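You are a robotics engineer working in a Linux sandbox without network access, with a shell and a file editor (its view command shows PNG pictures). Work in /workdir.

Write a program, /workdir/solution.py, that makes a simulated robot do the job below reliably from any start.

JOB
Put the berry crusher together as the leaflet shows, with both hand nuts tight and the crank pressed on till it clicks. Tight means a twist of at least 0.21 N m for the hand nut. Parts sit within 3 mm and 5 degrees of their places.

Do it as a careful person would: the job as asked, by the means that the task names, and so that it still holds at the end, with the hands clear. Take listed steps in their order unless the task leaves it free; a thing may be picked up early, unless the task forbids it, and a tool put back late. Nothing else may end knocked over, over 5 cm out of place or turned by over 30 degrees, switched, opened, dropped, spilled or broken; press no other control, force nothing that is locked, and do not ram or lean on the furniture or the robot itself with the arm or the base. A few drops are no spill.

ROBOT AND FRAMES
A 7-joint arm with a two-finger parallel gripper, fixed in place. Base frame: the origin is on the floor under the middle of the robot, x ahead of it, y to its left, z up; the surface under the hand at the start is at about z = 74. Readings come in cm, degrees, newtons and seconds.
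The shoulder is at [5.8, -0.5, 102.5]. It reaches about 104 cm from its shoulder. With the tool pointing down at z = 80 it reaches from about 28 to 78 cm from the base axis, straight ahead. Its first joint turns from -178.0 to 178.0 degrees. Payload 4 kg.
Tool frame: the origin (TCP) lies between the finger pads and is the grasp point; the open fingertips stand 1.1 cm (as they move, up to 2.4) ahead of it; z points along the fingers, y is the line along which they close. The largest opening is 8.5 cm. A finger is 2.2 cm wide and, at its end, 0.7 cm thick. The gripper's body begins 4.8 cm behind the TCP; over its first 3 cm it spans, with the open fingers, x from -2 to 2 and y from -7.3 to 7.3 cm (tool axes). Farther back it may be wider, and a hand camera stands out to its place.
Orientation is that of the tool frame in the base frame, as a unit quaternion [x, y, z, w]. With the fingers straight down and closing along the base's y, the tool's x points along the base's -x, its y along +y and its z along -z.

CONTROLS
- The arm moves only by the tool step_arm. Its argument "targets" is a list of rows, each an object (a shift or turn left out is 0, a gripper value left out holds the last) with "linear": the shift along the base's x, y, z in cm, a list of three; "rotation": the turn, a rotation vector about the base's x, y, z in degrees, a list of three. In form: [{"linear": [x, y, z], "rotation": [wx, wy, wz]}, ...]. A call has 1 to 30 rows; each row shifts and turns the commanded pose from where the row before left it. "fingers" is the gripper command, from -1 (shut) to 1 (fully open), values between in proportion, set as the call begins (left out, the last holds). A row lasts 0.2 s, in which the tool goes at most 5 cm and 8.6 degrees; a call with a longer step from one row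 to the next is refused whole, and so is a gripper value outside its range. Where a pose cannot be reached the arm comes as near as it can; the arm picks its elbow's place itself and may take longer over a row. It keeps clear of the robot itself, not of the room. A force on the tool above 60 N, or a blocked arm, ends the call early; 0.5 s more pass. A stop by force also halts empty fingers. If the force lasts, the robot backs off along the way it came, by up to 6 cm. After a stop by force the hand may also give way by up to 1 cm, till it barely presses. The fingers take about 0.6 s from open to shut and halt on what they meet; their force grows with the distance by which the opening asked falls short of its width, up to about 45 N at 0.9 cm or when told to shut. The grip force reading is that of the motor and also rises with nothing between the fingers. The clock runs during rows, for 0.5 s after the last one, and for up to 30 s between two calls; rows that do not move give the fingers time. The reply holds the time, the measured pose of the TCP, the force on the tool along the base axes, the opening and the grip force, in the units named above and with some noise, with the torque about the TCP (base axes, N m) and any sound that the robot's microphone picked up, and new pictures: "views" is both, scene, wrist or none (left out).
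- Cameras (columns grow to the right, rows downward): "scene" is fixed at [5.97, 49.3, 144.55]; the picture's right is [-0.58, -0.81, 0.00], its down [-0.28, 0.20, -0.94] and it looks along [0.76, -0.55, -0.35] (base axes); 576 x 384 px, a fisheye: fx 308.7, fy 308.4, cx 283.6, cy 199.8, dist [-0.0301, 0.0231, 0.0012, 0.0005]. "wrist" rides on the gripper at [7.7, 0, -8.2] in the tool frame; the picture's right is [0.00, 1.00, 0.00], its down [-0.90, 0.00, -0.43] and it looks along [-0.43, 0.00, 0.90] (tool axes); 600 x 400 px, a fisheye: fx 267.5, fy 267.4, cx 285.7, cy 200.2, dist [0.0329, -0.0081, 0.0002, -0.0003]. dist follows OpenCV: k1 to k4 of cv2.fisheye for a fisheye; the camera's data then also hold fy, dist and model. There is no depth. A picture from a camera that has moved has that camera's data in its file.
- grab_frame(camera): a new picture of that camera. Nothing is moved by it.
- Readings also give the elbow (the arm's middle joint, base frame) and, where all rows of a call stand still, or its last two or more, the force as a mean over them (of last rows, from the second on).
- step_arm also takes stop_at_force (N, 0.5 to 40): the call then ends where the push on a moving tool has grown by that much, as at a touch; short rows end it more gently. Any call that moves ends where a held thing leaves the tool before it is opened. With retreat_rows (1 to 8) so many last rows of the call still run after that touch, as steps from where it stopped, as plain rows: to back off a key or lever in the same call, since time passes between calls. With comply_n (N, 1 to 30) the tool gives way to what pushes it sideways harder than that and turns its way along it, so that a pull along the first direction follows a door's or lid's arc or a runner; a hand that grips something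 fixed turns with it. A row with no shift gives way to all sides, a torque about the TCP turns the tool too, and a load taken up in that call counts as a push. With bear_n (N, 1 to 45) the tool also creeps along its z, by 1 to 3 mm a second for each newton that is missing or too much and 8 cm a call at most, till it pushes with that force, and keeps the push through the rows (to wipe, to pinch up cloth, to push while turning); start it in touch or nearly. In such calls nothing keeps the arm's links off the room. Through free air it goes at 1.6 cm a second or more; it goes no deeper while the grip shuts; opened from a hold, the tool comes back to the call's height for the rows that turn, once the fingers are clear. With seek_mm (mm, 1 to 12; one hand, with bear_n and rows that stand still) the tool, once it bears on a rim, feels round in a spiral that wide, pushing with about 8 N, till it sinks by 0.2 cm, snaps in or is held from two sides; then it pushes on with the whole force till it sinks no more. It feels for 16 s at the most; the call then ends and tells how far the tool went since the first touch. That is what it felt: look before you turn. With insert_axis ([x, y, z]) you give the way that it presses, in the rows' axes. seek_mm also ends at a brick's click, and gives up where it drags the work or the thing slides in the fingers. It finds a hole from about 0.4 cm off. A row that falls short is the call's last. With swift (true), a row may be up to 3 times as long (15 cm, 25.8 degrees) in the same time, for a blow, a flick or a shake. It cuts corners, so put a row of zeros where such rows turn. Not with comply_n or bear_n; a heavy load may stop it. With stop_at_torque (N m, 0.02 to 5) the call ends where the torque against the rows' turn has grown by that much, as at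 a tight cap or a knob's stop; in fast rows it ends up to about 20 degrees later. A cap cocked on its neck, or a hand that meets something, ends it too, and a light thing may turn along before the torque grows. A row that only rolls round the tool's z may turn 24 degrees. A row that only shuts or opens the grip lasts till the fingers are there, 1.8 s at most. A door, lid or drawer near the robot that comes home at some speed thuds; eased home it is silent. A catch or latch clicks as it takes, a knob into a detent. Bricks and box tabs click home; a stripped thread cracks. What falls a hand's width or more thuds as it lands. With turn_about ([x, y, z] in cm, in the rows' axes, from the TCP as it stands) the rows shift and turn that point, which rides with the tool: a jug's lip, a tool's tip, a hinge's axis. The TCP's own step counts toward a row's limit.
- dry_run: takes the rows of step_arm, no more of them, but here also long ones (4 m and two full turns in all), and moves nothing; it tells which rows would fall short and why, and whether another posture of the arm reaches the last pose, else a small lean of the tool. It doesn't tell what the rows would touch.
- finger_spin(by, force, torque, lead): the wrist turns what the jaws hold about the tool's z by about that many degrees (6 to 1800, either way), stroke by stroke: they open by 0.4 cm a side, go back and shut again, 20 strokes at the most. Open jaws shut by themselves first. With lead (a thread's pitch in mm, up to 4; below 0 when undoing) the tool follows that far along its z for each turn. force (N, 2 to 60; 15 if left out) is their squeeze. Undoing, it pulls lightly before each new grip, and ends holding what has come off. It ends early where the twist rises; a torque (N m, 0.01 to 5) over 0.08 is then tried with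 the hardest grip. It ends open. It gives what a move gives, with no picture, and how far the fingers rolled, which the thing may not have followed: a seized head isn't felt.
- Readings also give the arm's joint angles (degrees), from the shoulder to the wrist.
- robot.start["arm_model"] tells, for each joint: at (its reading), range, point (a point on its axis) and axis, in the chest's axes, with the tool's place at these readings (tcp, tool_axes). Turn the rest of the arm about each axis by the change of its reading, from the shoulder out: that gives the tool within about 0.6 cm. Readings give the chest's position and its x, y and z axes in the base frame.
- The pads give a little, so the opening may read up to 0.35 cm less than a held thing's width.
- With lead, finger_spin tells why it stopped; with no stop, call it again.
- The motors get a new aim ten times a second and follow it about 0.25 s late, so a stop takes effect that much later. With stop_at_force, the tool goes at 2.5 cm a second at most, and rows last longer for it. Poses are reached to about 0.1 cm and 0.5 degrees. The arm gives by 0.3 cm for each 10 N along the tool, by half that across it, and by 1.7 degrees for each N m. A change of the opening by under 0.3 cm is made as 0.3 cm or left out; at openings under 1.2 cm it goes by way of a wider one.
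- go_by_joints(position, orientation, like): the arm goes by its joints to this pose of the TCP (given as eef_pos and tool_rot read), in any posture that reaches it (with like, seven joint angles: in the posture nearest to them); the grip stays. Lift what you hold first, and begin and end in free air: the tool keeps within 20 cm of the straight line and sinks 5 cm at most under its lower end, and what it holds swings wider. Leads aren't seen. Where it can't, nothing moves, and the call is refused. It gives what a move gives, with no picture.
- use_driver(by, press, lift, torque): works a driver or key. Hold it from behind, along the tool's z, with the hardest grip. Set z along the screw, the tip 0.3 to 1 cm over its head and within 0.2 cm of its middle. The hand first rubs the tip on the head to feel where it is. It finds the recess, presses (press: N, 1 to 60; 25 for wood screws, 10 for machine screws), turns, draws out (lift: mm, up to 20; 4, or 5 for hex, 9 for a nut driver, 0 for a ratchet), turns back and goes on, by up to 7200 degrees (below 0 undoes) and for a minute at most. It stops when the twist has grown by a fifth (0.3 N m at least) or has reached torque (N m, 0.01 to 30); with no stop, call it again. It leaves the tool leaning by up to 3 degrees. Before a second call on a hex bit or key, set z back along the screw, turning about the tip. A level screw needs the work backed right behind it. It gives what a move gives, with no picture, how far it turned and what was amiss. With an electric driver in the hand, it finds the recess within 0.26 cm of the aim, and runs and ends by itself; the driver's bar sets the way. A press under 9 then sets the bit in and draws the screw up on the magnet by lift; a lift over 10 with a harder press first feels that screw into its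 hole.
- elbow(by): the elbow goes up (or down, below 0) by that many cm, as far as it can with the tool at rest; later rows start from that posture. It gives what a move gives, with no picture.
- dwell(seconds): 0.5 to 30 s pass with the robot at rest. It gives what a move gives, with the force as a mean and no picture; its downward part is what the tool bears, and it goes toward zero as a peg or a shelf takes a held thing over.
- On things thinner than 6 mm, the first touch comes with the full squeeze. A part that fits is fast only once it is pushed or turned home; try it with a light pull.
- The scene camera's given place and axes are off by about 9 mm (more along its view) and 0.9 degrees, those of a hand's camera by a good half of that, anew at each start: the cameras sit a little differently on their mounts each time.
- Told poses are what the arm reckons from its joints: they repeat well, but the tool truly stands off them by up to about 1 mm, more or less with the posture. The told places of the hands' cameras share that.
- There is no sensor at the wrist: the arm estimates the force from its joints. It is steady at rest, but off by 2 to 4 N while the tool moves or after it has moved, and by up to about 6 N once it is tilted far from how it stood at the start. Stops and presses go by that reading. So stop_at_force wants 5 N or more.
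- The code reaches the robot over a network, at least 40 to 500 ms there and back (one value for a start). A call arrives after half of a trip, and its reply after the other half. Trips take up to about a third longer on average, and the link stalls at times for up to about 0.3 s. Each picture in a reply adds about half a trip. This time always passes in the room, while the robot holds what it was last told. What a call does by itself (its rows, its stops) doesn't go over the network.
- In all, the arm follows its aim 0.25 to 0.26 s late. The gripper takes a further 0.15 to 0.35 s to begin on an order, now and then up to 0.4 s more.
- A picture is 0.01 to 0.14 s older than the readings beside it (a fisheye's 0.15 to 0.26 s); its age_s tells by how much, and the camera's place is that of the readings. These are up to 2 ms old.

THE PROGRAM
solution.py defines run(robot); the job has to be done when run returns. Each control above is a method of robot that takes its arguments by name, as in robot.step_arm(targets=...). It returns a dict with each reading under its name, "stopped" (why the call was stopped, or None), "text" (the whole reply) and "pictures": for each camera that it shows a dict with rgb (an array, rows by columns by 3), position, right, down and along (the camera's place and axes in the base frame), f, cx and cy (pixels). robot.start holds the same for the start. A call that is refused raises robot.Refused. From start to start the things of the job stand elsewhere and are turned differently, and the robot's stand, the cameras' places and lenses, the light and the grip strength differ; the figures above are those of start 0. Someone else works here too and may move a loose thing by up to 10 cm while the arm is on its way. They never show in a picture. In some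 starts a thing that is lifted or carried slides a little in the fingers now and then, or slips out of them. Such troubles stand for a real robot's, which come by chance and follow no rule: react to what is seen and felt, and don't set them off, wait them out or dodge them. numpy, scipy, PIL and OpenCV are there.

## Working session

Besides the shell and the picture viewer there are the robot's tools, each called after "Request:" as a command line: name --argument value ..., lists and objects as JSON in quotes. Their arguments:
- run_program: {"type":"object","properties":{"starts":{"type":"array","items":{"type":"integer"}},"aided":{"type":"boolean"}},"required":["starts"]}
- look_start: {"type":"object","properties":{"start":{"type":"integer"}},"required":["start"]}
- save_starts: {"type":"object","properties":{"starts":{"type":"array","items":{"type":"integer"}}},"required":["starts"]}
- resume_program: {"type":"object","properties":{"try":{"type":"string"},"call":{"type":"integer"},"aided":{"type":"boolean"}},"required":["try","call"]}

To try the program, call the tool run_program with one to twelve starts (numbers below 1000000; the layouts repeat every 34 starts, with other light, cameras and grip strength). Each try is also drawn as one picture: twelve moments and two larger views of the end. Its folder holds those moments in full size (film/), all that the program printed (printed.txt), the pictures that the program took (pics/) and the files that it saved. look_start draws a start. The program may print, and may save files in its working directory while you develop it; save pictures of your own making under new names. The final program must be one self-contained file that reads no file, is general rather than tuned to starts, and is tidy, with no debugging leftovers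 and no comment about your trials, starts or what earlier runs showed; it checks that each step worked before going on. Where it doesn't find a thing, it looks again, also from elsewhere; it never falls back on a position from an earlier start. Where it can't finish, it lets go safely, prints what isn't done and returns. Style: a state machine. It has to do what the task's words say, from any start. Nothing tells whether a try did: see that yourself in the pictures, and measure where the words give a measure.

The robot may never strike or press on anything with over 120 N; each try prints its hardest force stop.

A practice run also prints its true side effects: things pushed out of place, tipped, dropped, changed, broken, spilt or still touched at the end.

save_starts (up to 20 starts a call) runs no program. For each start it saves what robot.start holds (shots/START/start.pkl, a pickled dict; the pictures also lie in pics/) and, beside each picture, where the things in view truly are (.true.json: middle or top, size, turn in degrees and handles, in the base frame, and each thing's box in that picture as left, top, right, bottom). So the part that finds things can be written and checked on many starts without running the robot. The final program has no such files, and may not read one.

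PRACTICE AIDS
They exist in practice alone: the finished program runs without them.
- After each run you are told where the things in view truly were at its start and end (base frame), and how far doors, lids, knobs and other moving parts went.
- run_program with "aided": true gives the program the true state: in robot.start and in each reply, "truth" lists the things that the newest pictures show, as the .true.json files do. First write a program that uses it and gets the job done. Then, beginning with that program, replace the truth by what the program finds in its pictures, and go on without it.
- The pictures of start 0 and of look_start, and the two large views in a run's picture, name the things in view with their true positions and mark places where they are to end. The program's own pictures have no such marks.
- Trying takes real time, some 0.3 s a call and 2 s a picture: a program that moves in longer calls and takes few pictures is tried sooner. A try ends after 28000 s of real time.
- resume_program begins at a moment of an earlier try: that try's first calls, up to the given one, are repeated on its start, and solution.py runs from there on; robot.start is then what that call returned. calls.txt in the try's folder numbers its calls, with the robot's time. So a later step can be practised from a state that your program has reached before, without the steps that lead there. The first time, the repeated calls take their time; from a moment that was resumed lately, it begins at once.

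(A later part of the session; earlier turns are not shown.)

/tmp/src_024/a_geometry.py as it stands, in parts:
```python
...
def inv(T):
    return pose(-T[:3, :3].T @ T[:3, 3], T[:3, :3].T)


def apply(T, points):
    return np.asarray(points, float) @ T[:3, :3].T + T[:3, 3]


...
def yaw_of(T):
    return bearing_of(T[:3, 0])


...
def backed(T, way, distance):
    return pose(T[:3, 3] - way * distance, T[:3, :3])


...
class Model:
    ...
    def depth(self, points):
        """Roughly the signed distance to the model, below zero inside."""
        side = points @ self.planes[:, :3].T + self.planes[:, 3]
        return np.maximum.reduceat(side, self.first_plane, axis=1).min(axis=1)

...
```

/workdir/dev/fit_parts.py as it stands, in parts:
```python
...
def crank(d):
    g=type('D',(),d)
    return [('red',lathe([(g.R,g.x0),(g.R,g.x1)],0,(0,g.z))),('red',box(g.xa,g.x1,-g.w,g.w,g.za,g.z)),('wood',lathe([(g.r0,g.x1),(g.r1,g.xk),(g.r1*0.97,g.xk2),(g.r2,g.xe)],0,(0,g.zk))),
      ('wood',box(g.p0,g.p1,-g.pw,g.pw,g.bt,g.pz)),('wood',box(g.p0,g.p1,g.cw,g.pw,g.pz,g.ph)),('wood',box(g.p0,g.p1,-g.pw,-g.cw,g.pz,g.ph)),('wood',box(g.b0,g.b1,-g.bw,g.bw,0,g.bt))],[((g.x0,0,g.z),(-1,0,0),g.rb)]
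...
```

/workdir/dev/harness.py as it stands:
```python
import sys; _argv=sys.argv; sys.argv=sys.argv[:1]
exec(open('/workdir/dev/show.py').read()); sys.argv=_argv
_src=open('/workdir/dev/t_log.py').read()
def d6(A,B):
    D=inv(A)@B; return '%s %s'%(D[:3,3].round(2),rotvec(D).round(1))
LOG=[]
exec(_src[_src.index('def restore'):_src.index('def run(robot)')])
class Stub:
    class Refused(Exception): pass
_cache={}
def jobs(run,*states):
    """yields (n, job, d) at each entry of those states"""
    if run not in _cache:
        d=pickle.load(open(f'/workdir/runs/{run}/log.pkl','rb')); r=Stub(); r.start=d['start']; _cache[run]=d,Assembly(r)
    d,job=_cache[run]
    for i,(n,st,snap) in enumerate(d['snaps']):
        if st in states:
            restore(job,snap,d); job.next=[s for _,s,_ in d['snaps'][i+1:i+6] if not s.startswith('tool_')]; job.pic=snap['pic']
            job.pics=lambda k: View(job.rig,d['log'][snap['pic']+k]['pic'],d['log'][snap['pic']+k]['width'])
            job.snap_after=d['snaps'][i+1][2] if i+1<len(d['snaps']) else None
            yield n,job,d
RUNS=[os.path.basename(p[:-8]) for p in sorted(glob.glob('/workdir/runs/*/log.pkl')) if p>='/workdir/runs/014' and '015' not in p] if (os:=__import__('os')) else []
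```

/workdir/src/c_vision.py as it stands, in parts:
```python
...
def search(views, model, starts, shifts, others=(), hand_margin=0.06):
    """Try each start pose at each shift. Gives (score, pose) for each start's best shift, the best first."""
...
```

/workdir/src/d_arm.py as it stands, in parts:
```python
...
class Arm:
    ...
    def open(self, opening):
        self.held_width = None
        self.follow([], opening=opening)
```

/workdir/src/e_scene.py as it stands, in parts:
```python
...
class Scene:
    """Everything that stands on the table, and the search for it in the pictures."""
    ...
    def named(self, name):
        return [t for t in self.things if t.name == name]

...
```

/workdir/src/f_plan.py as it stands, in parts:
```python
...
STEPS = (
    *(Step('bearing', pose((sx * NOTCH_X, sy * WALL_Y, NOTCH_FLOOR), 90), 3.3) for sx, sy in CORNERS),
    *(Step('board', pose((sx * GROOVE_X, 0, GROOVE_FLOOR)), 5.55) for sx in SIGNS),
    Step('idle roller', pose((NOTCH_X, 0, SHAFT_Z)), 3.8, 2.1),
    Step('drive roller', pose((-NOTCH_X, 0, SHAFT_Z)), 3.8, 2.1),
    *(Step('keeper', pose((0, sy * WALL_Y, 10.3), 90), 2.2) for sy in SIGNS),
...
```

Request:
run_program --starts '[136,139,143,144,148,150,152,154]'

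```text
start 136: the program ran to its end; ended at 824 s after 191 calls; force stops 0; side effects: none; picture: runs/030_start136/film.png
truly, at the start (base frame, cm): brass bearing middle [72.1, -2.8, 75.7], turned 60.0 degrees; brass bearing middle [63.4, 10.5, 75.7], turned 72.0 degrees; brass bearing middle [67.9, -24.9, 75.7], turned 83.0 degrees; brass bearing middle [41.9, -11.3, 75.7], turned -123.0 degrees; splash board middle [47.4, 40.4, 77.6], turned -36.0 degrees; splash board middle [44.8, 36.8, 77.6], turned -36.0 degrees; long drive roller middle [56.3, -26.4, 77.2], turned -14.0 degrees; black idle roller middle [49.2, -23.7, 77.2], turned -14.0 degrees; keeper bar middle [70.0, -15.5, 74.9], turned 179.0 degrees; keeper bar middle [56.5, 21.9, 74.9], turned -174.0 degrees; red hopper middle [45.6, 20.6, 77.6], turned 4.0 degrees; hand nut middle [44.3, -56.3, 75.3], turned 10.0 degrees; hand nut middle [64.9, 30.9, 75.3], turned -14.0 degrees; red crank middle [43.2, -42.1, 79.6], turned -72.0 degrees; board stand middle [46.1, 38.6, 75.2], turned -126.0 degrees
truly, at the end (base frame, cm): brass bearing middle [56.7, -8.3, 83.5], turned 90.0 degrees; brass bearing middle [61.4, -8.3, 83.5], turned -90.0 degrees; splash board middle [64.5, -3.1, 82.4], turned -90.0 degrees; long drive roller middle [56.7, -3.9, 83.5], turned -1.0 degrees; black idle roller middle [61.4, -3.0, 83.5], turned 0.0 degrees; keeper bar middle [59.1, -8.4, 85.2], turned -90.0 degrees; red hopper middle [59.1, -3.0, 88.8], turned -90.0 degrees; hand nut middle [59.1, -8.3, 87.5], turned 14.0 degrees; red crank middle [56.6, -14.7, 80.8], turned 0.0 degrees; roller cradle middle [52.8, -24.6, 75.8], turned -104.0 degrees; crank rest middle [42.7, -40.6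, 77.9], turned -72.0 degrees; leaflet middle [90.4, 6.3, 87.3], turned -98.0 degrees
The berry crusher is put together.
left 0 cpu 39 slid#90(idle roller 0.36 0) slid#101(drive roller 0.11 0) slid#125(keeper 0.07 0) slid#172(hopper 0.38 0)

start 139: the program ran to its end; ended at 984 s after 234 calls; force stops 0; side effects: none; picture: runs/030_start139/film.png
truly, at the start (base frame, cm): brass bearing middle [70.7, -17.8, 75.7], turned 77.0 degrees; brass bearing middle [75.1, 20.4, 75.7], turned -132.0 degrees; brass bearing middle [48.1, -10.3, 75.7], turned -83.0 degrees; brass bearing middle [50.4, -3.1, 75.7], turned -118.0 degrees; splash board middle [52.6, 39.2, 77.6], turned 5.0 degrees; splash board middle [53.0, 34.8, 77.6], turned 5.0 degrees; long drive roller middle [63.6, -23.6, 77.2], turned -8.0 degrees; black idle roller middle [56.2, -21.6, 77.2], turned -8.0 degrees; keeper bar middle [48.9, -29.6, 74.9], turned 165.0 degrees; keeper bar middle [66.2, 28.1, 74.9], turned 2.0 degrees; red hopper middle [52.7, 15.9, 77.6], turned 8.0 degrees; hand nut middle [46.0, -22.0, 75.3], turned -4.0 degrees; hand nut middle [75.0, 15.2, 75.3], turned -138.0 degrees; red crank middle [60.3, -45.3, 79.6], turned -56.0 degrees; board stand middle [52.8, 37.0, 75.2], turned -85.0 degrees
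truly, at the end (base frame, cm): brass bearing middle [66.4, 2.3, 83.5], turned 90.0 degrees; brass bearing middle [61.7, 2.3, 83.5], turned 90.0 degrees; long drive roller middle [61.7, -4.1, 83.5], turned 0.0 degrees; black idle roller middle [66.4, -3.1, 83.5], turned 0.0 degrees; keeper bar middle [64.1, 2.3, 85.2], turned -90.0 degrees; red hopper middle [64.1, -3.0, 88.8], turned -90.0 degrees; hand nut middle [64.1, 2.3, 87.5], turned -5.0 degrees; red crank middle [69.0, -50.6, 75.1], turned 136.0 degrees; crank rest middle [59.2, -43.6, 77.9], turned -56.0 degrees; roller cradle middle [59.7, -23.9, 75.8], turned -97.0 degrees
Stopped: moving freely did not work in 5 tries. Not fitted: crank
left 1 cpu 40 slid#128(keeper 0.09 0) slid#175(hopper 0.10 0) unjam#191(crank) slid#192(crank 0.98 12) unjam#201(crank) set_aside#202(crank) back_off#204(crank) back_off#208(crank) back_off#213(crank) back_off#218(crank) back_off#223(crank) back_off#228(crank) set_aside#228(crank) back_off#231(crank)

start 143: the program ran to its end; ended at 1124 s after 274 calls; force stops 0; side effects: none; picture: runs/030_start143/film.png
truly, at the start (base frame, cm): brass bearing middle [43.0, 18.9, 75.7], turned -68.0 degrees; brass bearing middle [40.5, 56.0, 75.7], turned 29.0 degrees; brass bearing middle [53.8, 12.5, 75.7], turned -25.0 degrees; brass bearing middle [62.3, -4.1, 75.7], turned -176.0 degrees; splash board middle [12.7, 50.2, 77.6], turned 43.0 degrees; splash board middle [15.8, 47.0, 77.6], turned 43.0 degrees; long drive roller middle [71.0, 7.3, 77.2], turned 45.0 degrees; black idle roller middle [64.9, 2.6, 77.2], turned 45.0 degrees; keeper bar middle [72.6, 16.8, 74.9], turned -156.0 degrees; keeper bar middle [47.8, 44.3, 74.9], turned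 -168.0 degrees; red hopper middle [31.1, 37.9, 77.6], turned 53.0 degrees; hand nut middle [60.2, 19.8, 75.3], turned 3.0 degrees; hand nut middle [42.2, 63.2, 75.3], turned -165.0 degrees; red crank middle [75.6, -9.9, 79.6], turned -52.0 degrees; roller cradle middle [67.7, 5.4, 75.8], turned -45.0 degrees
truly, at the end (base frame, cm): brass bearing middle [56.6, 23.6, 83.5], turned 135.0 degrees; brass bearing middle [59.9, 26.9, 83.5], turned -45.0 degrees; splash board middle [50.6, 25.1, 82.4], turned -45.0 degrees; splash board middle [58.4, 32.9, 82.4], turned -45.0 degrees; long drive roller middle [53.5, 26.7, 83.5], turned 45.0 degrees; black idle roller middle [56.2, 30.6, 83.5], turned 45.0 degrees; keeper bar middle [58.2, 25.3, 85.2], turned -45.0 degrees; red hopper middle [54.5, 29.0, 88.8], turned -45.0 degrees; hand nut middle [58.3, 25.2, 87.5], turned -15.0 degrees; red crank middle [61.2, 19.0, 80.8], turned 48.0 degrees; roller cradle middle [67.6, 5.3, 75.8], turned -44.0 degrees; leaflet middle [73.3, 53.1, 87.3], turned -35.0 degrees; crank rest middle [74.6, -8.6, 77.9], turned -52.0 degrees
The berry crusher is put together.
left 0 cpu 93 withdraw#33(bearing) look_for#35(bearing) dropped#52(bearing) look_for#53(bearing) slid#173(keeper 0.15 0) slid#184(keeper 0.04 0) slid#224(nut 0.31 1)

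start 144: the program ran to its end; ended at 928 s after 205 calls; force stops 0; side effects: none; picture: runs/030_start144/film.png
truly, at the start (base frame, cm): brass bearing middle [44.1, 19.4, 75.7], turned 22.0 degrees; brass bearing middle [58.5, 48.1, 75.7], turned -166.0 degrees; brass bearing middle [40.9, -5.6, 75.7], turned 172.0 degrees; brass bearing middle [73.9, 9.2, 75.7], turned -83.0 degrees; splash board middle [45.3, 50.3, 77.6], turned 0.0 degrees; splash board middle [45.4, 45.9, 77.6], turned 0.0 degrees; long drive roller middle [60.3, -22.1, 77.2], turned 1.0 degrees; black idle roller middle [52.7, -21.3, 77.2], turned 1.0 degrees; keeper bar middle [66.8, -5.9, 74.9], turned 63.0 degrees; keeper bar middle [44.9, 6.3, 74.9], turned 34.0 degrees; red hopper middle [61.1, 31.0, 77.6], turned -60.0 degrees; hand nut middle [66.6, -20.4, 75.3], turned -62.0 degrees; hand nut middle [58.1, 58.4, 75.3], turned -39.0 degrees; red crank middle [53.2, -38.2, 79.6], turned -76.0 degrees; board stand middle [45.3, 48.1, 75.2], turned -90.0 degrees
truly, at the end (base frame, cm): brass bearing middle [61.4, 12.3, 83.5], turned -90.0 degrees; brass bearing middle [56.7, 1.7, 83.5], turned 90.0 degrees; brass bearing middle [61.4, 1.7, 83.5], turned -90.0 degrees; brass bearing middle [56.7, 12.3, 83.5], turned -90.0 degrees; long drive roller middle [56.7, 6.1, 83.5], turned 0.0 degrees; black idle roller middle [61.4, 7.0, 83.5], turned 180.0 degrees; keeper bar middle [59.1, 12.3, 85.2], turned 90.0 degrees; keeper bar middle [59.1, 1.6, 85.2], turned -90.0 degrees; red hopper middle [59.1, 6.9, 88.8], turned -90.0 degrees; hand nut middle [59.1, 12.2, 87.5], turned -56.0 degrees; hand nut middle [59.0, 1.6, 87.5], turned -112.0 degrees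; red crank middle [56.6, -4.7, 80.8], turned 180.0 degrees; roller cradle middle [56.4, -21.2, 75.8], turned -89.0 degrees; crank rest middle [52.8, -36.6, 77.9], turned -76.0 degrees
The berry crusher is put together.
left 0 cpu 41 slid#81(board 0.06 0) slid#197(crank 0.07 0)

start 148: the program ran to its end; ended at 1712 s after 454 calls; force stops 0; side effects: none; picture: runs/030_start148/film.png
truly, at the start (base frame, cm): brass bearing middle [55.3, 9.9, 75.7], turned 130.0 degrees; brass bearing middle [48.9, -36.6, 75.7], turned 7.0 degrees; brass bearing middle [41.1, -11.3, 75.7], turned -9.0 degrees; brass bearing middle [58.5, 0.9, 75.7], turned 117.0 degrees; splash board middle [52.2, 24.6, 77.6], turned 24.0 degrees; splash board middle [54.0, 20.6, 77.6], turned 24.0 degrees; long drive roller middle [61.4, -54.7, 77.2], turned 9.0 degrees; black idle roller middle [53.7, -54.9, 77.2], turned 9.0 degrees; keeper bar middle [66.3, -32.6, 74.9], turned -31.0 degrees; keeper bar middle [67.1, -13.9, 74.9], turned -162.0 degrees; red hopper middle [42.3, 1.7, 77.6], turned 4.0 degrees; hand nut middle [40.7, -42.5, 75.3], turned 94.0 degrees; hand nut middle [72.7, 13.3, 75.3], turned 144.0 degrees; red crank middle [38.7, -66.1, 79.6], turned -95.0 degrees; board stand middle [53.1, 22.6, 75.2], turned -66.0 degrees
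truly, at the end (base frame, cm): brass bearing middle [56.4, -28.3, 83.5], turned 90.0 degrees; brass bearing middle [51.7, -17.7, 83.5], turned 90.0 degrees; brass bearing middle [51.7, -28.3, 83.5], turned 90.0 degrees; brass bearing middle [56.4, -17.7, 83.5], turned 90.0 degrees; splash board middle [59.5, -23.1, 82.4], turned -90.0 degrees; splash board middle [48.5, -23.1, 82.4], turned 90.0 degrees; long drive roller middle [51.7, -24.0, 83.5], turned 180.0 degrees; black idle roller middle [56.4, -23.0, 83.5], turned 0.0 degrees; keeper bar middle [54.1, -17.7, 85.2], turned -90.0 degrees; keeper bar middle [54.1, -28.3, 85.2], turned 90.0 degrees; red hopper middle [54.1, -23.0, 88.8], turned 90.0 degrees; hand nut middle [54.0, -28.2, 87.5], turned 106.0 degrees; hand nut middle [54.0, -17.6, 87.5], turned 83.0 degrees; red crank middle [42.9, -66.6, 75.5], turned -129.0 degrees; leaflet middle [83.9, -27.3, 87.3], turned -97.0 degrees
Stopped: finding the crank did not work in 20 tries. Not fitted: crank
left 1 cpu 178 slid#46(bearing 0.42 0) dropped#68(board) look_for#69(board) dropped#106(board) look_for#107(board) slid#122(board 0.19 0) dropped#180(keeper) look_for#181(keeper) withdraw#202(keeper) look_for#204(keeper) withdraw#215(keeper) look_for#217(keeper) slid#234(keeper 0.09 0) slid#245(keeper 0.10 1) dropped#255(keeper) look_for#256(keeper) slid#283(keeper 0.17 0) slid#343(hopper 0.09 0) dropped#353(crank) look_for#354(crank) look_for#357(crank) look_for#359(crank) look_for#363(crank) look_for#373(crank) look_for#375(crank) look_for#380(crank) look_for#382(crank) look_for#393(crank) look_for#398(crank) look_for#400(crank) look_for#402(crank) look_for#411(crank) look_for#413(crank) look_for#416(crank) look_for#421(crank) look_for#431(crank) look_for#434(crank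) look_for#438(crank) look_for#440(crank) look_for#452(crank)

start 150: the program ran to its end; ended at 1368 s after 365 calls; force stops 0; side effects: none; picture: runs/030_start150/film.png
truly, at the start (base frame, cm): brass bearing middle [75.6, 25.8, 75.7], turned -4.0 degrees; brass bearing middle [63.9, 11.2, 75.7], turned -78.0 degrees; brass bearing middle [64.3, -22.9, 75.7], turned 5.0 degrees; brass bearing middle [70.9, -24.4, 75.7], turned -76.0 degrees; splash board middle [53.3, 35.9, 77.6], turned 19.0 degrees; splash board middle [54.7, 31.8, 77.6], turned 19.0 degrees; long drive roller middle [56.4, -31.8, 77.2], turned 1.0 degrees; black idle roller middle [48.8, -31.0, 77.2], turned 1.0 degrees; keeper bar middle [48.5, -16.3, 74.9], turned 150.0 degrees; keeper bar middle [73.3, 18.1, 74.9], turned -125.0 degrees; red hopper middle [50.7, 11.4, 77.6], turned 3.0 degrees; hand nut middle [49.3, -42.7, 75.3], turned 38.0 degrees; hand nut middle [50.3, -8.5, 75.3], turned 14.0 degrees; red crank middle [50.0, -54.1, 79.6], turned -54.0 degrees; board stand middle [54.0, 33.9, 75.2], turned -71.0 degrees
truly, at the end (base frame, cm): brass bearing middle [66.4, -2.7, 83.5], turned -90.0 degrees; brass bearing middle [61.7, -2.7, 83.5], turned 90.0 degrees; splash board middle [58.5, -8.1, 82.4], turned -90.0 degrees; long drive roller middle [61.7, -8.9, 83.5], turned 0.0 degrees; black idle roller middle [66.4, -8.1, 83.5], turned 0.0 degrees; keeper bar middle [64.1, -13.4, 85.2], turned 90.0 degrees; keeper bar middle [64.1, -2.8, 85.2], turned -90.0 degrees; red hopper middle [64.1, -8.0, 88.8], turned -90.0 degrees; hand nut middle [64.1, -2.8, 87.5], turned -40.0 degrees; hand nut middle [63.9, -13.3, 87.5], turned -166.0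 degrees; red crank middle [53.3, -51.2, 79.5], turned 60.0 degrees; leaflet middle [95.4, -13.9, 87.3], turned -78.0 degrees
Stopped: finding the crank did not work in 20 tries. Not fitted: crank
left 1 cpu 103 dropped#56(bearing) look_for#57(bearing) slid#81(board 0.35 0) slid#116(drive roller 0.07 0) dropped#198(crank) look_for#199(crank) look_for#204(crank) withdraw#212(crank) look_for#214(crank) withdraw#222(crank) look_for#224(crank) withdraw#237(crank) look_for#239(crank) withdraw#246(crank) look_for#248(crank) look_for#251(crank) withdraw#258(crank) look_for#260(crank) withdraw#276(crank) look_for#278(crank) withdraw#286(crank) look_for#288(crank) withdraw#295(crank) look_for#297(crank) withdraw#305(crank) look_for#307(crank) withdraw#319(crank) look_for#321(crank) withdraw#328(crank) look_for#330(crank) look_for#332(crank) look_for#336(crank) look_for#345(crank) look_for#347(crank) look_for#351(crank) look_for#353(crank) look_for#363(crank)

start 152: the program ran to its end; ended at 1083 s after 237 calls; force stops 0; side effects: none; picture: runs/030_start152/film.png
truly, at the start (base frame, cm): brass bearing middle [71.6, 46.9, 75.7], turned 10.0 degrees; brass bearing middle [50.3, 11.2, 75.7], turned -46.0 degrees; brass bearing middle [50.9, 5.6, 75.7], turned -70.0 degrees; brass bearing middle [51.1, -14.4, 75.7], turned -112.0 degrees; splash board middle [57.1, 45.0, 77.6], turned 4.0 degrees; splash board middle [57.4, 40.6, 77.6], turned 4.0 degrees; long drive roller middle [74.9, -17.8, 77.2], turned 17.0 degrees; black idle roller middle [67.4, -19.1, 77.2], turned 17.0 degrees; keeper bar middle [59.8, -14.2, 74.9], turned 1.0 degrees; keeper bar middle [50.5, 51.8, 74.9], turned -89.0 degrees; red hopper middle [55.3, 26.9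, 77.6], turned -10.0 degrees; hand nut middle [51.0, -1.9, 75.3], turned 28.0 degrees; hand nut middle [84.5, 25.5, 75.3], turned 156.0 degrees; red crank middle [53.0, -27.2, 79.6], turned -117.0 degrees; board stand middle [57.2, 42.8, 75.2], turned -86.0 degrees
truly, at the end (base frame, cm): brass bearing middle [61.7, -3.3, 83.5], turned -90.0 degrees; brass bearing middle [66.4, -3.3, 83.5], turned -90.0 degrees; splash board middle [69.5, 2.1, 82.4], turned 90.0 degrees; long drive roller middle [61.7, 1.1, 83.5], turned 180.0 degrees; black idle roller middle [66.4, 2.0, 83.5], turned 180.0 degrees; keeper bar middle [64.1, -3.4, 85.2], turned 90.0 degrees; red hopper middle [64.1, 2.0, 88.8], turned -90.0 degrees; hand nut middle [63.9, -3.3, 87.5], turned 139.0 degrees; red crank middle [61.6, -9.7, 80.8], turned 178.0 degrees; roller cradle middle [70.9, -18.0, 75.8], turned -72.0 degrees; crank rest middle [53.8, -25.8, 77.9], turned -117.0 degrees; leaflet middle [92.4, -0.7, 87.3], turned -91.0 degrees
The berry crusher is put together.
left 0 cpu 61 look_for#16(bearing) slid#86(board 0.08 0) slid#99(board 0.12 0) slid#113(idle roller 0.10 0) slid#217(hopper 0.15 0)

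start 154: the program ran to its end; ended at 936 s after 225 calls; force stops 0; side effects: none; picture: runs/030_start154/film.png
truly, at the start (base frame, cm): brass bearing middle [43.8, 5.5, 75.7], turned -77.0 degrees; brass bearing middle [62.0, 36.9, 75.7], turned -14.0 degrees; brass bearing middle [42.4, -13.1, 75.7], turned 17.0 degrees; brass bearing middle [38.5, -5.9, 75.7], turned -124.0 degrees; splash board middle [44.0, 36.1, 77.6], turned -6.0 degrees; splash board middle [43.5, 31.7, 77.6], turned -6.0 degrees; long drive roller middle [49.1, -32.0, 77.2], turned 2.0 degrees; black idle roller middle [41.5, -31.3, 77.2], turned 2.0 degrees; keeper bar middle [57.9, -25.1, 74.9], turned -50.0 degrees; keeper bar middle [66.0, 15.1, 74.9], turned -39.0 degrees; red hopper middle [42.6, 18.2, 77.6], turned -9.0 degrees; hand nut middle [40.0, -18.4, 75.3], turned -178.0 degrees; hand nut middle [43.6, 42.2, 75.3], turned -33.0 degrees; red crank middle [45.6, -53.7, 79.6], turned -118.0 degrees; board stand middle [43.7, 33.9, 75.2], turned -96.0 degrees
truly, at the end (base frame, cm): brass bearing middle [51.7, -13.3, 83.5], turned 90.0 degrees; brass bearing middle [56.4, -13.3, 83.5], turned -90.0 degrees; splash board middle [59.5, -8.1, 82.4], turned -90.0 degrees; long drive roller middle [51.7, -8.9, 83.5], turned 0.0 degrees; black idle roller middle [56.4, -8.1, 83.5], turned 0.0 degrees; keeper bar middle [54.1, -13.4, 85.2], turned -90.0 degrees; red hopper middle [54.1, -8.0, 88.8], turned -90.0 degrees; hand nut middle [53.9, -13.3, 87.5], turned 156.0 degrees; red crank middle [51.3, -19.7, 80.8], turned 180.0 degrees; roller cradle middle [45.0, -31.7, 75.8], turned -88.0 degrees; leaflet middle [84.4, 2.6, 87.3], turned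 -84.0 degrees
The berry crusher is put together.
left 0 cpu 58 look_for#30(bearing) slid#205(hopper 0.06 0) slid#217(crank 0.15 0)
```

```bash
cd /workdir && dev/lg 030_start139 178 235; echo; dev/lg 030_start148 344 360; echo; dev/lg 030_start150 190 226
```

```text
 seated 0.88 [0.08 0.01 0.02] [ 0.1 0. -0.1] proud 0.64 at 0.6
> choose #179 t=830 crank
 at [ 60.34 -45.41 79.59] final True lean 0/0 cpu 0.7
 q 0.91 [ 60.23 -45.39 79.59] 34.4
 #184 {fingers: -1.0} 1 z 84.39 F [-0.15, 1.34, 0.67] Tz 0.03 w 2.6 g 33.6 |
 gripped [-0.05 -0.01 0.06] [-0. 0.1 0.1] w 2.6 [0.93 0.96 0.86]
 hold slid False [0. 0. 0.] [-0. 0. 0.] [0.93 0.98 0.86] was 0.93
 frame_here [-0.03 0.07 0. ] [-0. 0. -0.] off [-0.03 -0.02 -0.54] [-0.2 0. -0.1]
 #188 {saf: 16} 13 z 86.07 F [0.1, -11.9, 10.9] Tz 0.16 w 2.6 g 34.0 |
 #189 {saf: 16} 1 z 86.05 F [0.26, -11.76, 10.96] Tz 0.15 w 2.6 g 33.7 |
 #190 {bear_n: 12, seek_mm: 5, insert_axis: [-0.0015824753536151266, 0.9999986846617134, -0.0003555933054270952]} 3 z 86.05 F [1.49, -7.85, 2.58] Tz 0.1 w 2.6 g 33.6 | the tool went since the first touch: [-0.26, 0.0, 0.01]
 #191 {saf: 16} 8 z 86.17 F [2.1, -16.4, 0.0] Tz 0.04 w 2.6 g 34.2 |
 left 1.41 off [ 1.41 0.17 -0.43] [4.2 1.5 0.9]
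> unjam #191 t=877 crank
 hold slid True [-0.05 -0.68 0.7 ] [-0.4 11.6 0.3] [0.91 0.97 0.9 ] was 0.49
 frame_here [-0.03 0.07 0. ] [-0. 0. -0.] off [-0.69 -0.04 -2.95] [-0.4 0.2 0.1]
 hold slid False [-0. 0. 0.] [ 0. 0. -0.] [0.81 0.97 0.9 ] was 0.81
 frame_here [-0.04 0.11 0.01] [-0. 0. -0.1] off [-0.16 -0.08 -0.59] [-0.2 0.3 -0.1]
 #195 {saf: 16} 13 z 85.87 F [0.7, -12.3, 12.8] Tz 0.14 w 2.6 g 33.4 |
 #196 {saf: 16} 1 z 85.86 F [0.62, -12.26, 12.44] Tz 0.14 w 2.6 g 33.8 |
 #197 {bear_n: 12, seek_mm: 5, insert_axis: [-0.0015824753536151266, 0.9999986846617134, -0.0003555933054270952]} 3 z 85.52 F [0.66, -7.31, 2.88] Tz -0.03 w 2.6 g 33.8 | stopped in row 3: it sank and bears again, or the tool went since the first touch: [-0.23, 0.92, -0.33]
 #198 {saf: 16} 2 z 85.52 F [-0.1, -3.1, -0.7] Tz -0.02 w 2.6 g 33.8 |
 left 0.78 off [ 0.75 0.12 -0.22] [ 2.1 -1.4 1.5]
> press #198 t=901 crank
 #199 {saf: 40} 14 z 85.52 F [0.8, -23.2, -3.3] Tz 0.04 w 2.6 g 33.1 |
 #200 {saf: 40} 7 z 85.67 F [0.0, -15.8, 1.1] Tz 0.07 w 2.6 g 33.9 |
 #201 {saf: 40} 7 z 85.64 F [0.4, -17.9, 0.9] Tz -0.01 w 2.6 g 33.9 |
 left -1.79 off [-1.79 0.1 0.18] [ 2.7 -0.1 2.1]
> unjam #201 t=909 crank
> set_aside #202 t=913 crank
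 #203 {views: wrist} 27 z 88.05 F [-0.3, 0.9, 0.5] Tz -0.04 w 2.56 g 33.8 | out of reach, approached as far as the arm can: row 25 (row 25: joint 4 at its end (1 is at the shoulder); short by 1.2 cm and 5.0 degrees)
> back_off #204 t=920 crank
 #205 {saf: 25} 4 z 89.26 F [0.6, -0.2, -0.2] Tz -0.01 w 2.56 g 34.3 | out of reach, approached as far as the arm can: row 2 (row 2: joint 4 at its end (1 is at the shoulder); short by 0.8 cm and 0.0 degrees)
 #206 {saf: 25} 4 z 93.28 F [0.3, 0.4, -0.5] Tz -0.07 w 2.56 g 33.7 |
 #207 {views: wrist} 15 z 88.05 F [1.0, 0.7, 0.9] Tz 0.09 w 2.56 g 33.8 | out of reach, approached as far as the arm can: row 13 (row 13: joint 4 at its end (1 is at the shoulder); short by 1.2 cm and 5.0 degrees)
> back_off #208 t=930 crank
 #209 {saf: 25} 5 z 89.58 F [-0.4, 0.7, 0.3] Tz -0.14 w 2.56 g 34.1 | out of reach, approached as far as the arm can: row 3 (row 3: joint 4 at its end (1 is at the shoulder); short by 0.9 cm and 0.0 degrees)
 #210 {saf: 25} 4 z 93.53 F [0.2, 1.5, 0.5] Tz -0.03 w 2.56 g 33.4 |
 #212 {views: wrist} 14 z 88.13 F [0.8, 0.2, 1.2] Tz 0.09 w 2.56 g 33.9 | out of reach, approached as far as the arm can: row 12 (row 12: joint 4 at its end (1 is at the shoulder); short by 1.2 cm and 5.0 degrees)
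> back_off #213 t=940 crank
 #214 {saf: 25} 5 z 89.79 F [1.1, 1.6, 0.0] Tz -0.05 w 2.56 g 33.8 | out of reach, approached as far as the arm can: row 3 (row 3: joint 4 at its end (1 is at the shoulder); short by 0.9 cm and 0.0 degrees)
 #215 {saf: 25} 4 z 93.73 F [0.2, 0.5, -0.4] Tz 0.11 w 2.56 g 33.9 |
 #217 {views: wrist} 14 z 87.93 F [1.3, 0.1, -0.1] Tz 0.07 w 2.56 g 33.8 | out of reach, approached as far as the arm can: row 12 (row 12: joint 4 at its end (1 is at the shoulder); short by 1.2 cm and 5.0 degrees)
> back_off #218 t=950 crank
 #219 {saf: 25} 5 z 89.56 F [0.5, 1.2, 0.6] Tz 0.05 w 2.56 g 33.8 | out of reach, approached as far as the arm can: row 3 (row 3: joint 4 at its end (1 is at the shoulder); short by 0.9 cm and 0.0 degrees)
 #220 {saf: 25} 4 z 93.54 F [1.2, 0.5, -0.5] Tz 0.14 w 2.56 g 34.1 |
 #222 {views: wrist} 14 z 87.94 F [0.8, 0.4, 0.7] Tz 0.07 w 2.56 g 34.2 | out of reach, approached as far as the arm can: row 12 (row 12: joint 4 at its end (1 is at the shoulder); short by 1.2 cm and 5.0 degrees)
> back_off #223 t=962 crank
 #224 {saf: 25} 5 z 89.59 F [1.5, 0.9, 0.0] Tz -0.05 w 2.56 g 34.4 | out of reach, approached as far as the arm can: row 3 (row 3: joint 4 at its end (1 is at the shoulder); short by 0.9 cm and 0.0 degrees)
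 #225 {saf: 25} 4 z 93.51 F [0.8, 0.2, 0.6] Tz 0.02 w 2.56 g 34.1 |
 #227 {views: wrist} 15 z 88.15 F [1.7, 1.1, -0.3] Tz 0.02 w 2.56 g 33.5 | out of reach, approached as far as the arm can: row 13 (row 13: joint 4 at its end (1 is at the shoulder); short by 1.2 cm and 5.0 degrees)
> back_off #228 t=973 crank
> set_aside #228 t=973 crank
 #230 {views: wrist} 14 z 88.09 F [1.8, 0.3, -0.6] Tz 0.13 w 2.56 g 34.3 | out of reach, approached as far as the arm can: row 12 (row 12: joint 4 at its end (1 is at the shoulder); short by 1.2 cm and 5.0 degrees)
> back_off #231 t=979 crank
> finish #231 t=979 crank

 #345 {saf: 16} 13 z 91.33 F [-2.9, -1.0, 5.4] Tz -0.04 w 7.6 g 37.0 |
 left 0.11 off [ 0.07 0.03 -0.11] [ 0.1 0.1 -0. ]
 seated 0.90 [-0.11 0.01 0.02] [-0. 0.1 0.1] proud 0.67 at 0.6
> choose #347 t=1357 crank
 at [ 38.6 -66.24 79.54] final True lean 6/6 cpu 1.1
 q 0.96 [ 38.59 -66.12 79.54] -5.3
 #352 {fingers: -1.0} 1 z 84.29 F [-1.15, -0.4, -1.31] Tz 0.07 w 2.59 g 36.8 |
 #353 {views: none} 4 z 88.24 F [-2.4, 0.2, 0.4] Tz -0.08 w 0.0 g 30.2 | stopped in row 4: the held thing left the too
> dropped #353 t=1373 crank
> look_for #354 t=1374 crank
 found None last [ 38.62 -66.11 83.48] cpu 1.4
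> look_for #357 t=1383 crank
 found None last [ 38.62 -66.11 83.48] cpu 1.4
> look_for #359 t=1393 crank
 found None last [ 38.62 -66.11 83.48] cpu 1.4

 seated 0.87 [0.05 0.04 0.02] [-0.2 -0.2 0. ] proud 0.61 at 0.6
> choose #191 t=868 crank
 at [ 49.85 -54.1 79.54] final True lean 0/0 cpu 1.1
 q 0.90 [ 49.76 -53.91 79.54] 36.1
 #196 {fingers: -1.0} 1 z 84.21 F [0.64, 0.01, 0.5] Tz -0.05 w 2.58 g 38.4 |
 gripped [-0.06 0. -0.02] [-0. 0. -0.] w 2.58 [0.8 0.95 0.86]
 #198 {views: wrist} 27 z 88.37 F [0.7, 0.8, 0.7] Tz 0.13 w 0.0 g 29.8 | stopped in row 1: the held thing left the too
> dropped #198 t=884 crank
> look_for #199 t=886 crank
 found (array([ 49.92, -54.14, 79.54]), array([0., 0., 1.]), 39) last [ 49.74 -53.9 83.67] cpu 0.9
> choose #202 t=896 crank
 at [ 49.92 -54.14 79.54] final True lean 0/0 cpu 0.2
> look_for #204 t=904 crank
 found (array([ 49.91, -54.11, 79.54]), array([0., 0., 1.]), 38) last [ 49.92 -54.14 79.54] cpu 1.0
> choose #206 t=912 crank
 at [ 49.91 -54.11 79.54] final True lean 0/0 cpu 0.2
 q 0.56 [ 49.82 -54.03 79.54] 37.7
 #212 {fingers: -1.0} 1 z 84.28 F [0.58, -0.75, 0.41] Tz 0.09 w 2.55 g 38.5 |
> withdraw #212 t=926 crank
> look_for #214 t=929 crank
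 found (array([ 49.98, -54.11, 79.54]), array([-0., 0., 1.]), 40) last [ 49.82 -54.03 79.54] cpu 1.0
> choose #217 t=942 crank
 at [ 49.98 -54.11 79.54] final True lean 0/0 cpu 0.2
 q 0.57 [ 49.79 -54.07 79.54] 38.5
 #222 {fingers: -1.0} 1 z 84.27 F [0.71, 0.03, 0.83] Tz 0.11 w 2.55 g 38.9 |
> withdraw #222 t=952 crank
> look_for #224 t=955 crank
 found (array([ 49.95, -54.24, 79.54]), array([ 0., -0., 1.]), 41) last [ 49.79 -54.07 79.54] cpu 2.5
```

```bash
cd /workdir && cat dev/multi.py dev/show.py; python3 dev/multi.py 030_139:187 030_139:192 030_139:194 030_139:202 030_150:196 030_150:212 030_148:352 030_148:356 -o
```

```text
"""multi.py RUN:n ... : zoomed pictures round the lost/current thing, with overlay of all boards"""
import sys; args=sys.argv[1:]; sys.argv=sys.argv[:1]
exec(open('/workdir/dev/show.py').read())
ims=[];lab=[];cache={}
for a in args:
    if a.startswith('-'): continue
    run,n=a.split(':'); run=run[:3]+'_start'+run[4:]
    if run not in cache: cache[run]=load_log(run)
    d,L=cache[run]; n=list(L)[int(n)] if n.startswith('-') else min(L,key=lambda k:abs(k-int(n)))
    e=L[n]; sc=scene_at(e)
    items=[(t.model,t.pose) for t in sc.things[2:] if t.pose is not None] if '-o' in args else []
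    im=overlay(e['view'],items,2)
    ims.append(cv2.resize(im[100:700,250:950],None,fx=0.85,fy=0.85,interpolation=cv2.INTER_AREA)); lab.append('%s %d %s'%(run,n,e['state']))
mont(ims,3,labels=lab)
"""show.py RUN n1 n2 ... [-z]: pictures of calls with overlays"""
exec(open('/workdir/dev/lib.py').read())
def load_log(run):
    d=pickle.load(open(glob.glob(f'/workdir/runs/{run}/log.pkl')[0],'rb'))
    rig=Rig.__new__(Rig); rig.told=d['told']; rig.camera=d['camera'].copy(); rig.table_z=d['F'][2,3]; rig.table_colour=d['colour']
    for e in d['log']: e['view']=View(rig,e['pic'],e['width'])
    return d,{e['n']:e for e in d['log']}
def scene_at(e):
    sc=Scene(np.array([5.8,-0.5,102.5]))
    for t,T,f in zip(sc.things,e['poses'],e['fitted']): t.pose=T; t.fitted=f
    return sc
if __name__=='__main__' and len(sys.argv)>1:
    d,L=load_log(sys.argv[1]); ns=[a for a in sys.argv[2:] if not a.startswith('-') or a[1:].isdigit()]; ims=[]; lab=[]
    for a in ns:
        n=list(L)[int(a)] if a.startswith('-') else min(L,key=lambda k:abs(k-int(a)))
        e=L[n]; v=e['view']; sc=scene_at(e); items=[]
        if '-o' in sys.argv and e['thing'] is not None:
            t=sc.things[e['thing']]; T=v.tool@e['in_hand'] if e['in_hand'] is not None and e['state'] in('align','carry','insert','press','unjam','tool_hovering','tool_at_mouth') else t.pose
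            if T is not None: items=[(t.model,T)]
        if '-z' in sys.argv: ims.append(overlay(v,items,2)[200:750,250:950])
        else: ims.append(overlay(v,items))
        lab.append('%d %s'%(n,e['state']))
    mont(ims,min(len(ims),2 if '-z' in sys.argv and len(ims)<5 else 3),labels=lab)
```

View /tmp/a.png

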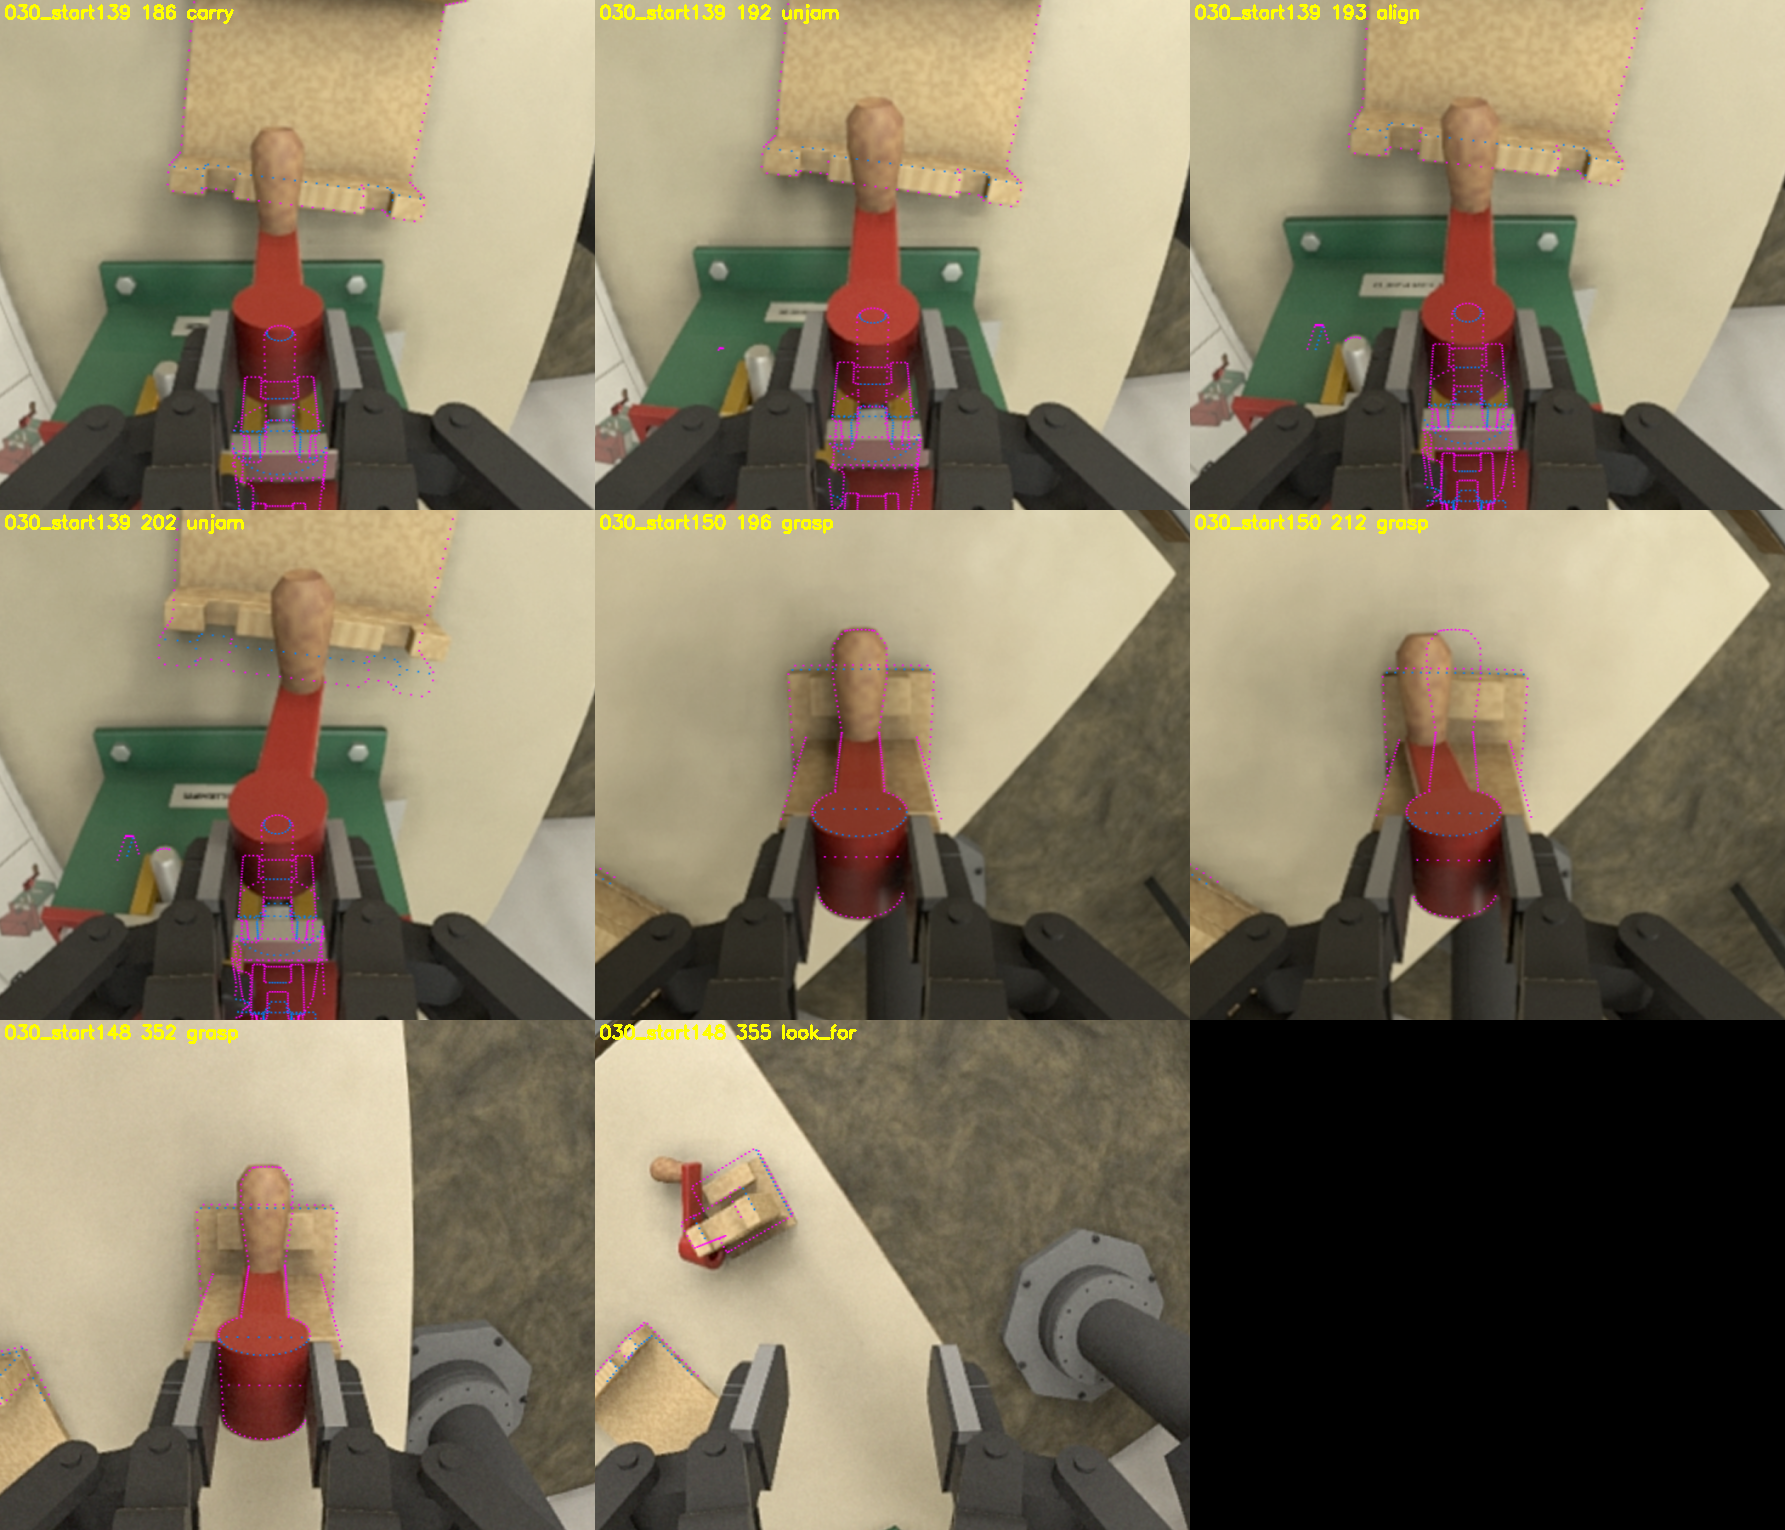

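```bash
cd /workdir && cp -r src /tmp/src_030 && ls shots | tr '\n' ' '; cat > /tmp/cr.py <<'E'
exec(open('/workdir/dev/harness.py').read())
import gc,json,re
seen={}
for p in sorted(glob.glob('/workdir/runs/0[123]*/log.pkl'),reverse=True):
    lay=int(re.search(r'start(\d+)',p).group(1))%34
    if lay in seen: continue
    try: d=pickle.load(open(p,'rb'))
    except Exception: continue
    s=[s for n,st,s in d.get('snaps',[]) if st=='choose']
    if not s: continue
    seen[lay]=(d['F'],[v['pose'] for v,h in s[0]['things']],d['start']['arm_model'],p)
    del d; gc.collect()
pickle.dump(seen,open('/workdir/dev/layouts.pkl','wb'))
sc=Scene(np.zeros(3)); crank=sc.named('crank')[0]; pts=np.vstack([crank.model.face_points,crank.model.vertices])
for lay in range(34):
    if lay not in seen: print(lay,'-'); continue
    F,P,_,p=seen[lay]; out=[]
    for k in (3,4):
        if P[k] is None: out.append('none'); continue
        m=sc.things[k].model; rel=inv(F)@P[k]
        g=[m.depth(apply(inv(rel)@backed(STEPS[-1].place,Y,b),pts)).min() for b in (0,1,2.3)]
        out.append('%s at %s yaw %.0f gaps %s'%(sc.things[k].name,rel[:2,3].round(1),yaw_of(rel),np.round(g,1)))
    print(lay,*out)
E
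python3 /tmp/cr.py
```

```text
0 1 10 11 12 13 14 15 16 17 18 19 2 20 21 22 23 24 25 26 27 28 29 3 30 31 32 33 4 5 6 7 8 9 0 cradle at [ -6.1 -21.6] yaw -14 gaps [ 1.1  0.1 -0.5] crank rest at [-16.5 -37.2] yaw 17 gaps [16.2 15.9 15.5]
1 cradle at [ -7.6 -23.6] yaw -17 gaps [3.3 2.5 1.2] crank rest at [-16.4 -43.7] yaw -8 gaps [27.7 26.7 25.4]
2 cradle at [ -3.3 -22.8] yaw 4 gaps [ 1.5  0.5 -0.3] crank rest at [ -8.9 -36.2] yaw 4 gaps [17.9 16.9 15.6]
3 cradle at [ -4.  -19.1] yaw -8 gaps [-0.4 -0.5 -0.4] crank rest at [ -4.9 -40.6] yaw 34 gaps [16.9 16.1 15. ]
4 cradle at [  3.4 -26.3] yaw -19 gaps [2.7 2.  1.4] crank rest at [ -5.7 -40.5] yaw -39 gaps [18.9 18.1 17.1]
5 cradle at [  1.5 -28.4] yaw -2 gaps [6.9 5.9 4.6] crank rest at [-12.5 -37.1] yaw -6 gaps [20.3 19.3 18. ]
6 cradle at [  4.  -26.8] yaw -8 gaps [4.4 3.4 2.2] crank rest at [-12.7 -28.3] yaw 20 gaps [10.5 10.1  9.7]
7 cradle at [ -7.4 -26.1] yaw -0 gaps [4.8 3.8 2.7] crank rest at [-12.3 -40.5] yaw -8 gaps [23.8 22.9 21.6]
8 cradle at [ -2.5 -28.2] yaw 1 gaps [6.9 5.9 4.6] crank rest at [ -6.3 -43.2] yaw 14 gaps [23.7 22.7 21.5]
9 cradle at [ -5.9 -23. ] yaw 3 gaps [ 1.6  0.6 -0.1] crank rest at [-14.9 -40.3] yaw 7 gaps [20.9 19.9 18.6]
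10 cradle at [  3.5 -31.4] yaw 4 gaps [10.5  9.5  8.2] crank rest at [ -2.9 -45.3] yaw 12 gaps [26.7 25.7 24.4]
11 cradle at [ -6.3 -25. ] yaw 1 gaps [3.6 2.8 1.5] crank rest at [-15.6 -42.1] yaw 3 gaps [23.6 22.6 21.3]
12 cradle at [  3.5 -31.3] yaw 9 gaps [10.7  9.7  8.4] crank rest at [-15.2 -41.1] yaw -6 gaps [24.5 23.5 22.2]
13 cradle at [ -7.  -26.8] yaw -15 gaps [6.2 5.2 4. ] crank rest at [ -9.4 -45.4] yaw 24 gaps [22.  21.1 19.9]
14 cradle at [-11.4 -22.9] yaw 1 gaps [2.1 2.1 2. ] crank rest at [-15.2 -44.5] yaw 36 gaps [24.1 23.5 22.8]
15 cradle at [ -4.1 -26.6] yaw -0 gaps [5.3 4.3 3. ] crank rest at [ -9.3 -44.5] yaw 28 gaps [19.9 19.  17.9]
16 cradle at [  7. -20.] yaw 17 gaps [1.3 0.7 0.6] crank rest at [-10.1 -27.4] yaw -27 gaps [11.6 10.7  9.5]
17 cradle at [ -6.3 -21.7] yaw -11 gaps [ 1.   0.1 -0.5] crank rest at [-10.3 -45.2] yaw -18 gaps [28.3 27.4 26.1]
18 cradle at [ -8.6 -23.2] yaw 2 gaps [ 1.8  0.8 -0.1] crank rest at [ -7.5 -44. ] yaw -28 gaps [25.1 24.2 23. ]
19 cradle at [  6.6 -21.9] yaw -24 gaps [4.1 3.7 3.2] crank rest at [-14.2 -42.9] yaw -15 gaps [27.2 26.2 25. ]
20 cradle at [ -7.2 -26.9] yaw -9 gaps [6.1 5.1 3.8] crank rest at [-14.2 -41.5] yaw 5 gaps [22.7 21.7 20.4]
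21 cradle at [  1.6 -24.4] yaw 31 gaps [3.5 2.8 1.7] crank rest at [-15.2 -37. ] yaw -20 gaps [22.2 21.3 20. ]
22 cradle at [  2.4 -24. ] yaw 40 gaps [3.3 2.7 1.7] crank rest at [ -3.  -43.1] yaw -30 gaps [21.7 20.9 19.7]
23 cradle at [  8.5 -27.1] yaw 21 gaps [8.7 7.7 6.5] crank rest at [-11.5 -36.7] yaw -17 gaps [20.5 19.6 18.3]
24 cradle at [  1.6 -31.2] yaw -11 gaps [8.7 7.7 6.5] crank rest at [-11.2 -43.9] yaw 9 gaps [24.3 23.3 22. ]
25 cradle at [ -3.8 -25.9] yaw 1 gaps [4.6 3.6 2.4] crank rest at [-14.1 -43.6] yaw -21 gaps [28.  27.1 25.8]
26 cradle at [  9.  -19.2] yaw -15 gaps [5.  4.8 4.4] crank rest at [ -2.5 -33.7] yaw -19 gaps [14.8 13.9 12.7]
27 cradle at [ -5.6 -25.7] yaw 8 gaps [3.7 2.8 1.6] crank rest at [ -9.2 -42.3] yaw 35 gaps [17.6 17.  16.3]
28 cradle at [ -5.1 -25.8] yaw 9 gaps [3.9 2.9 1.8] crank rest at [-16.6 -43.1] yaw 3 gaps [24.7 23.7 22.4]
29 cradle at [ -1.9 -26. ] yaw -1 gaps [4.7 3.7 2.5] crank rest at [-10.2 -45.2] yaw -23 gaps [27.9 27.  25.8]
30 cradle at [  2.8 -29. ] yaw 4 gaps [8.  7.  5.7] crank rest at [-15.9 -29.9] yaw 1 gaps [12. 11. 10.]
31 cradle at [ -5.1 -26.3] yaw -3 gaps [5.1 4.1 2.8] crank rest at [-15.1 -40.3] yaw -9 gaps [24.1 23.1 21.8]
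32 cradle at [ -4.4 -24.4] yaw -3 gaps [3.2 2.4 1.1] crank rest at [ -1.2 -42.9] yaw -19 gaps [23.2 22.2 21. ]
33 cradle at [ -4.5 -26.7] yaw 2 gaps [5.2 4.2 3. ] crank rest at [-17.3 -30.4] yaw -2 gaps [13.1 12.1 10.9]
```

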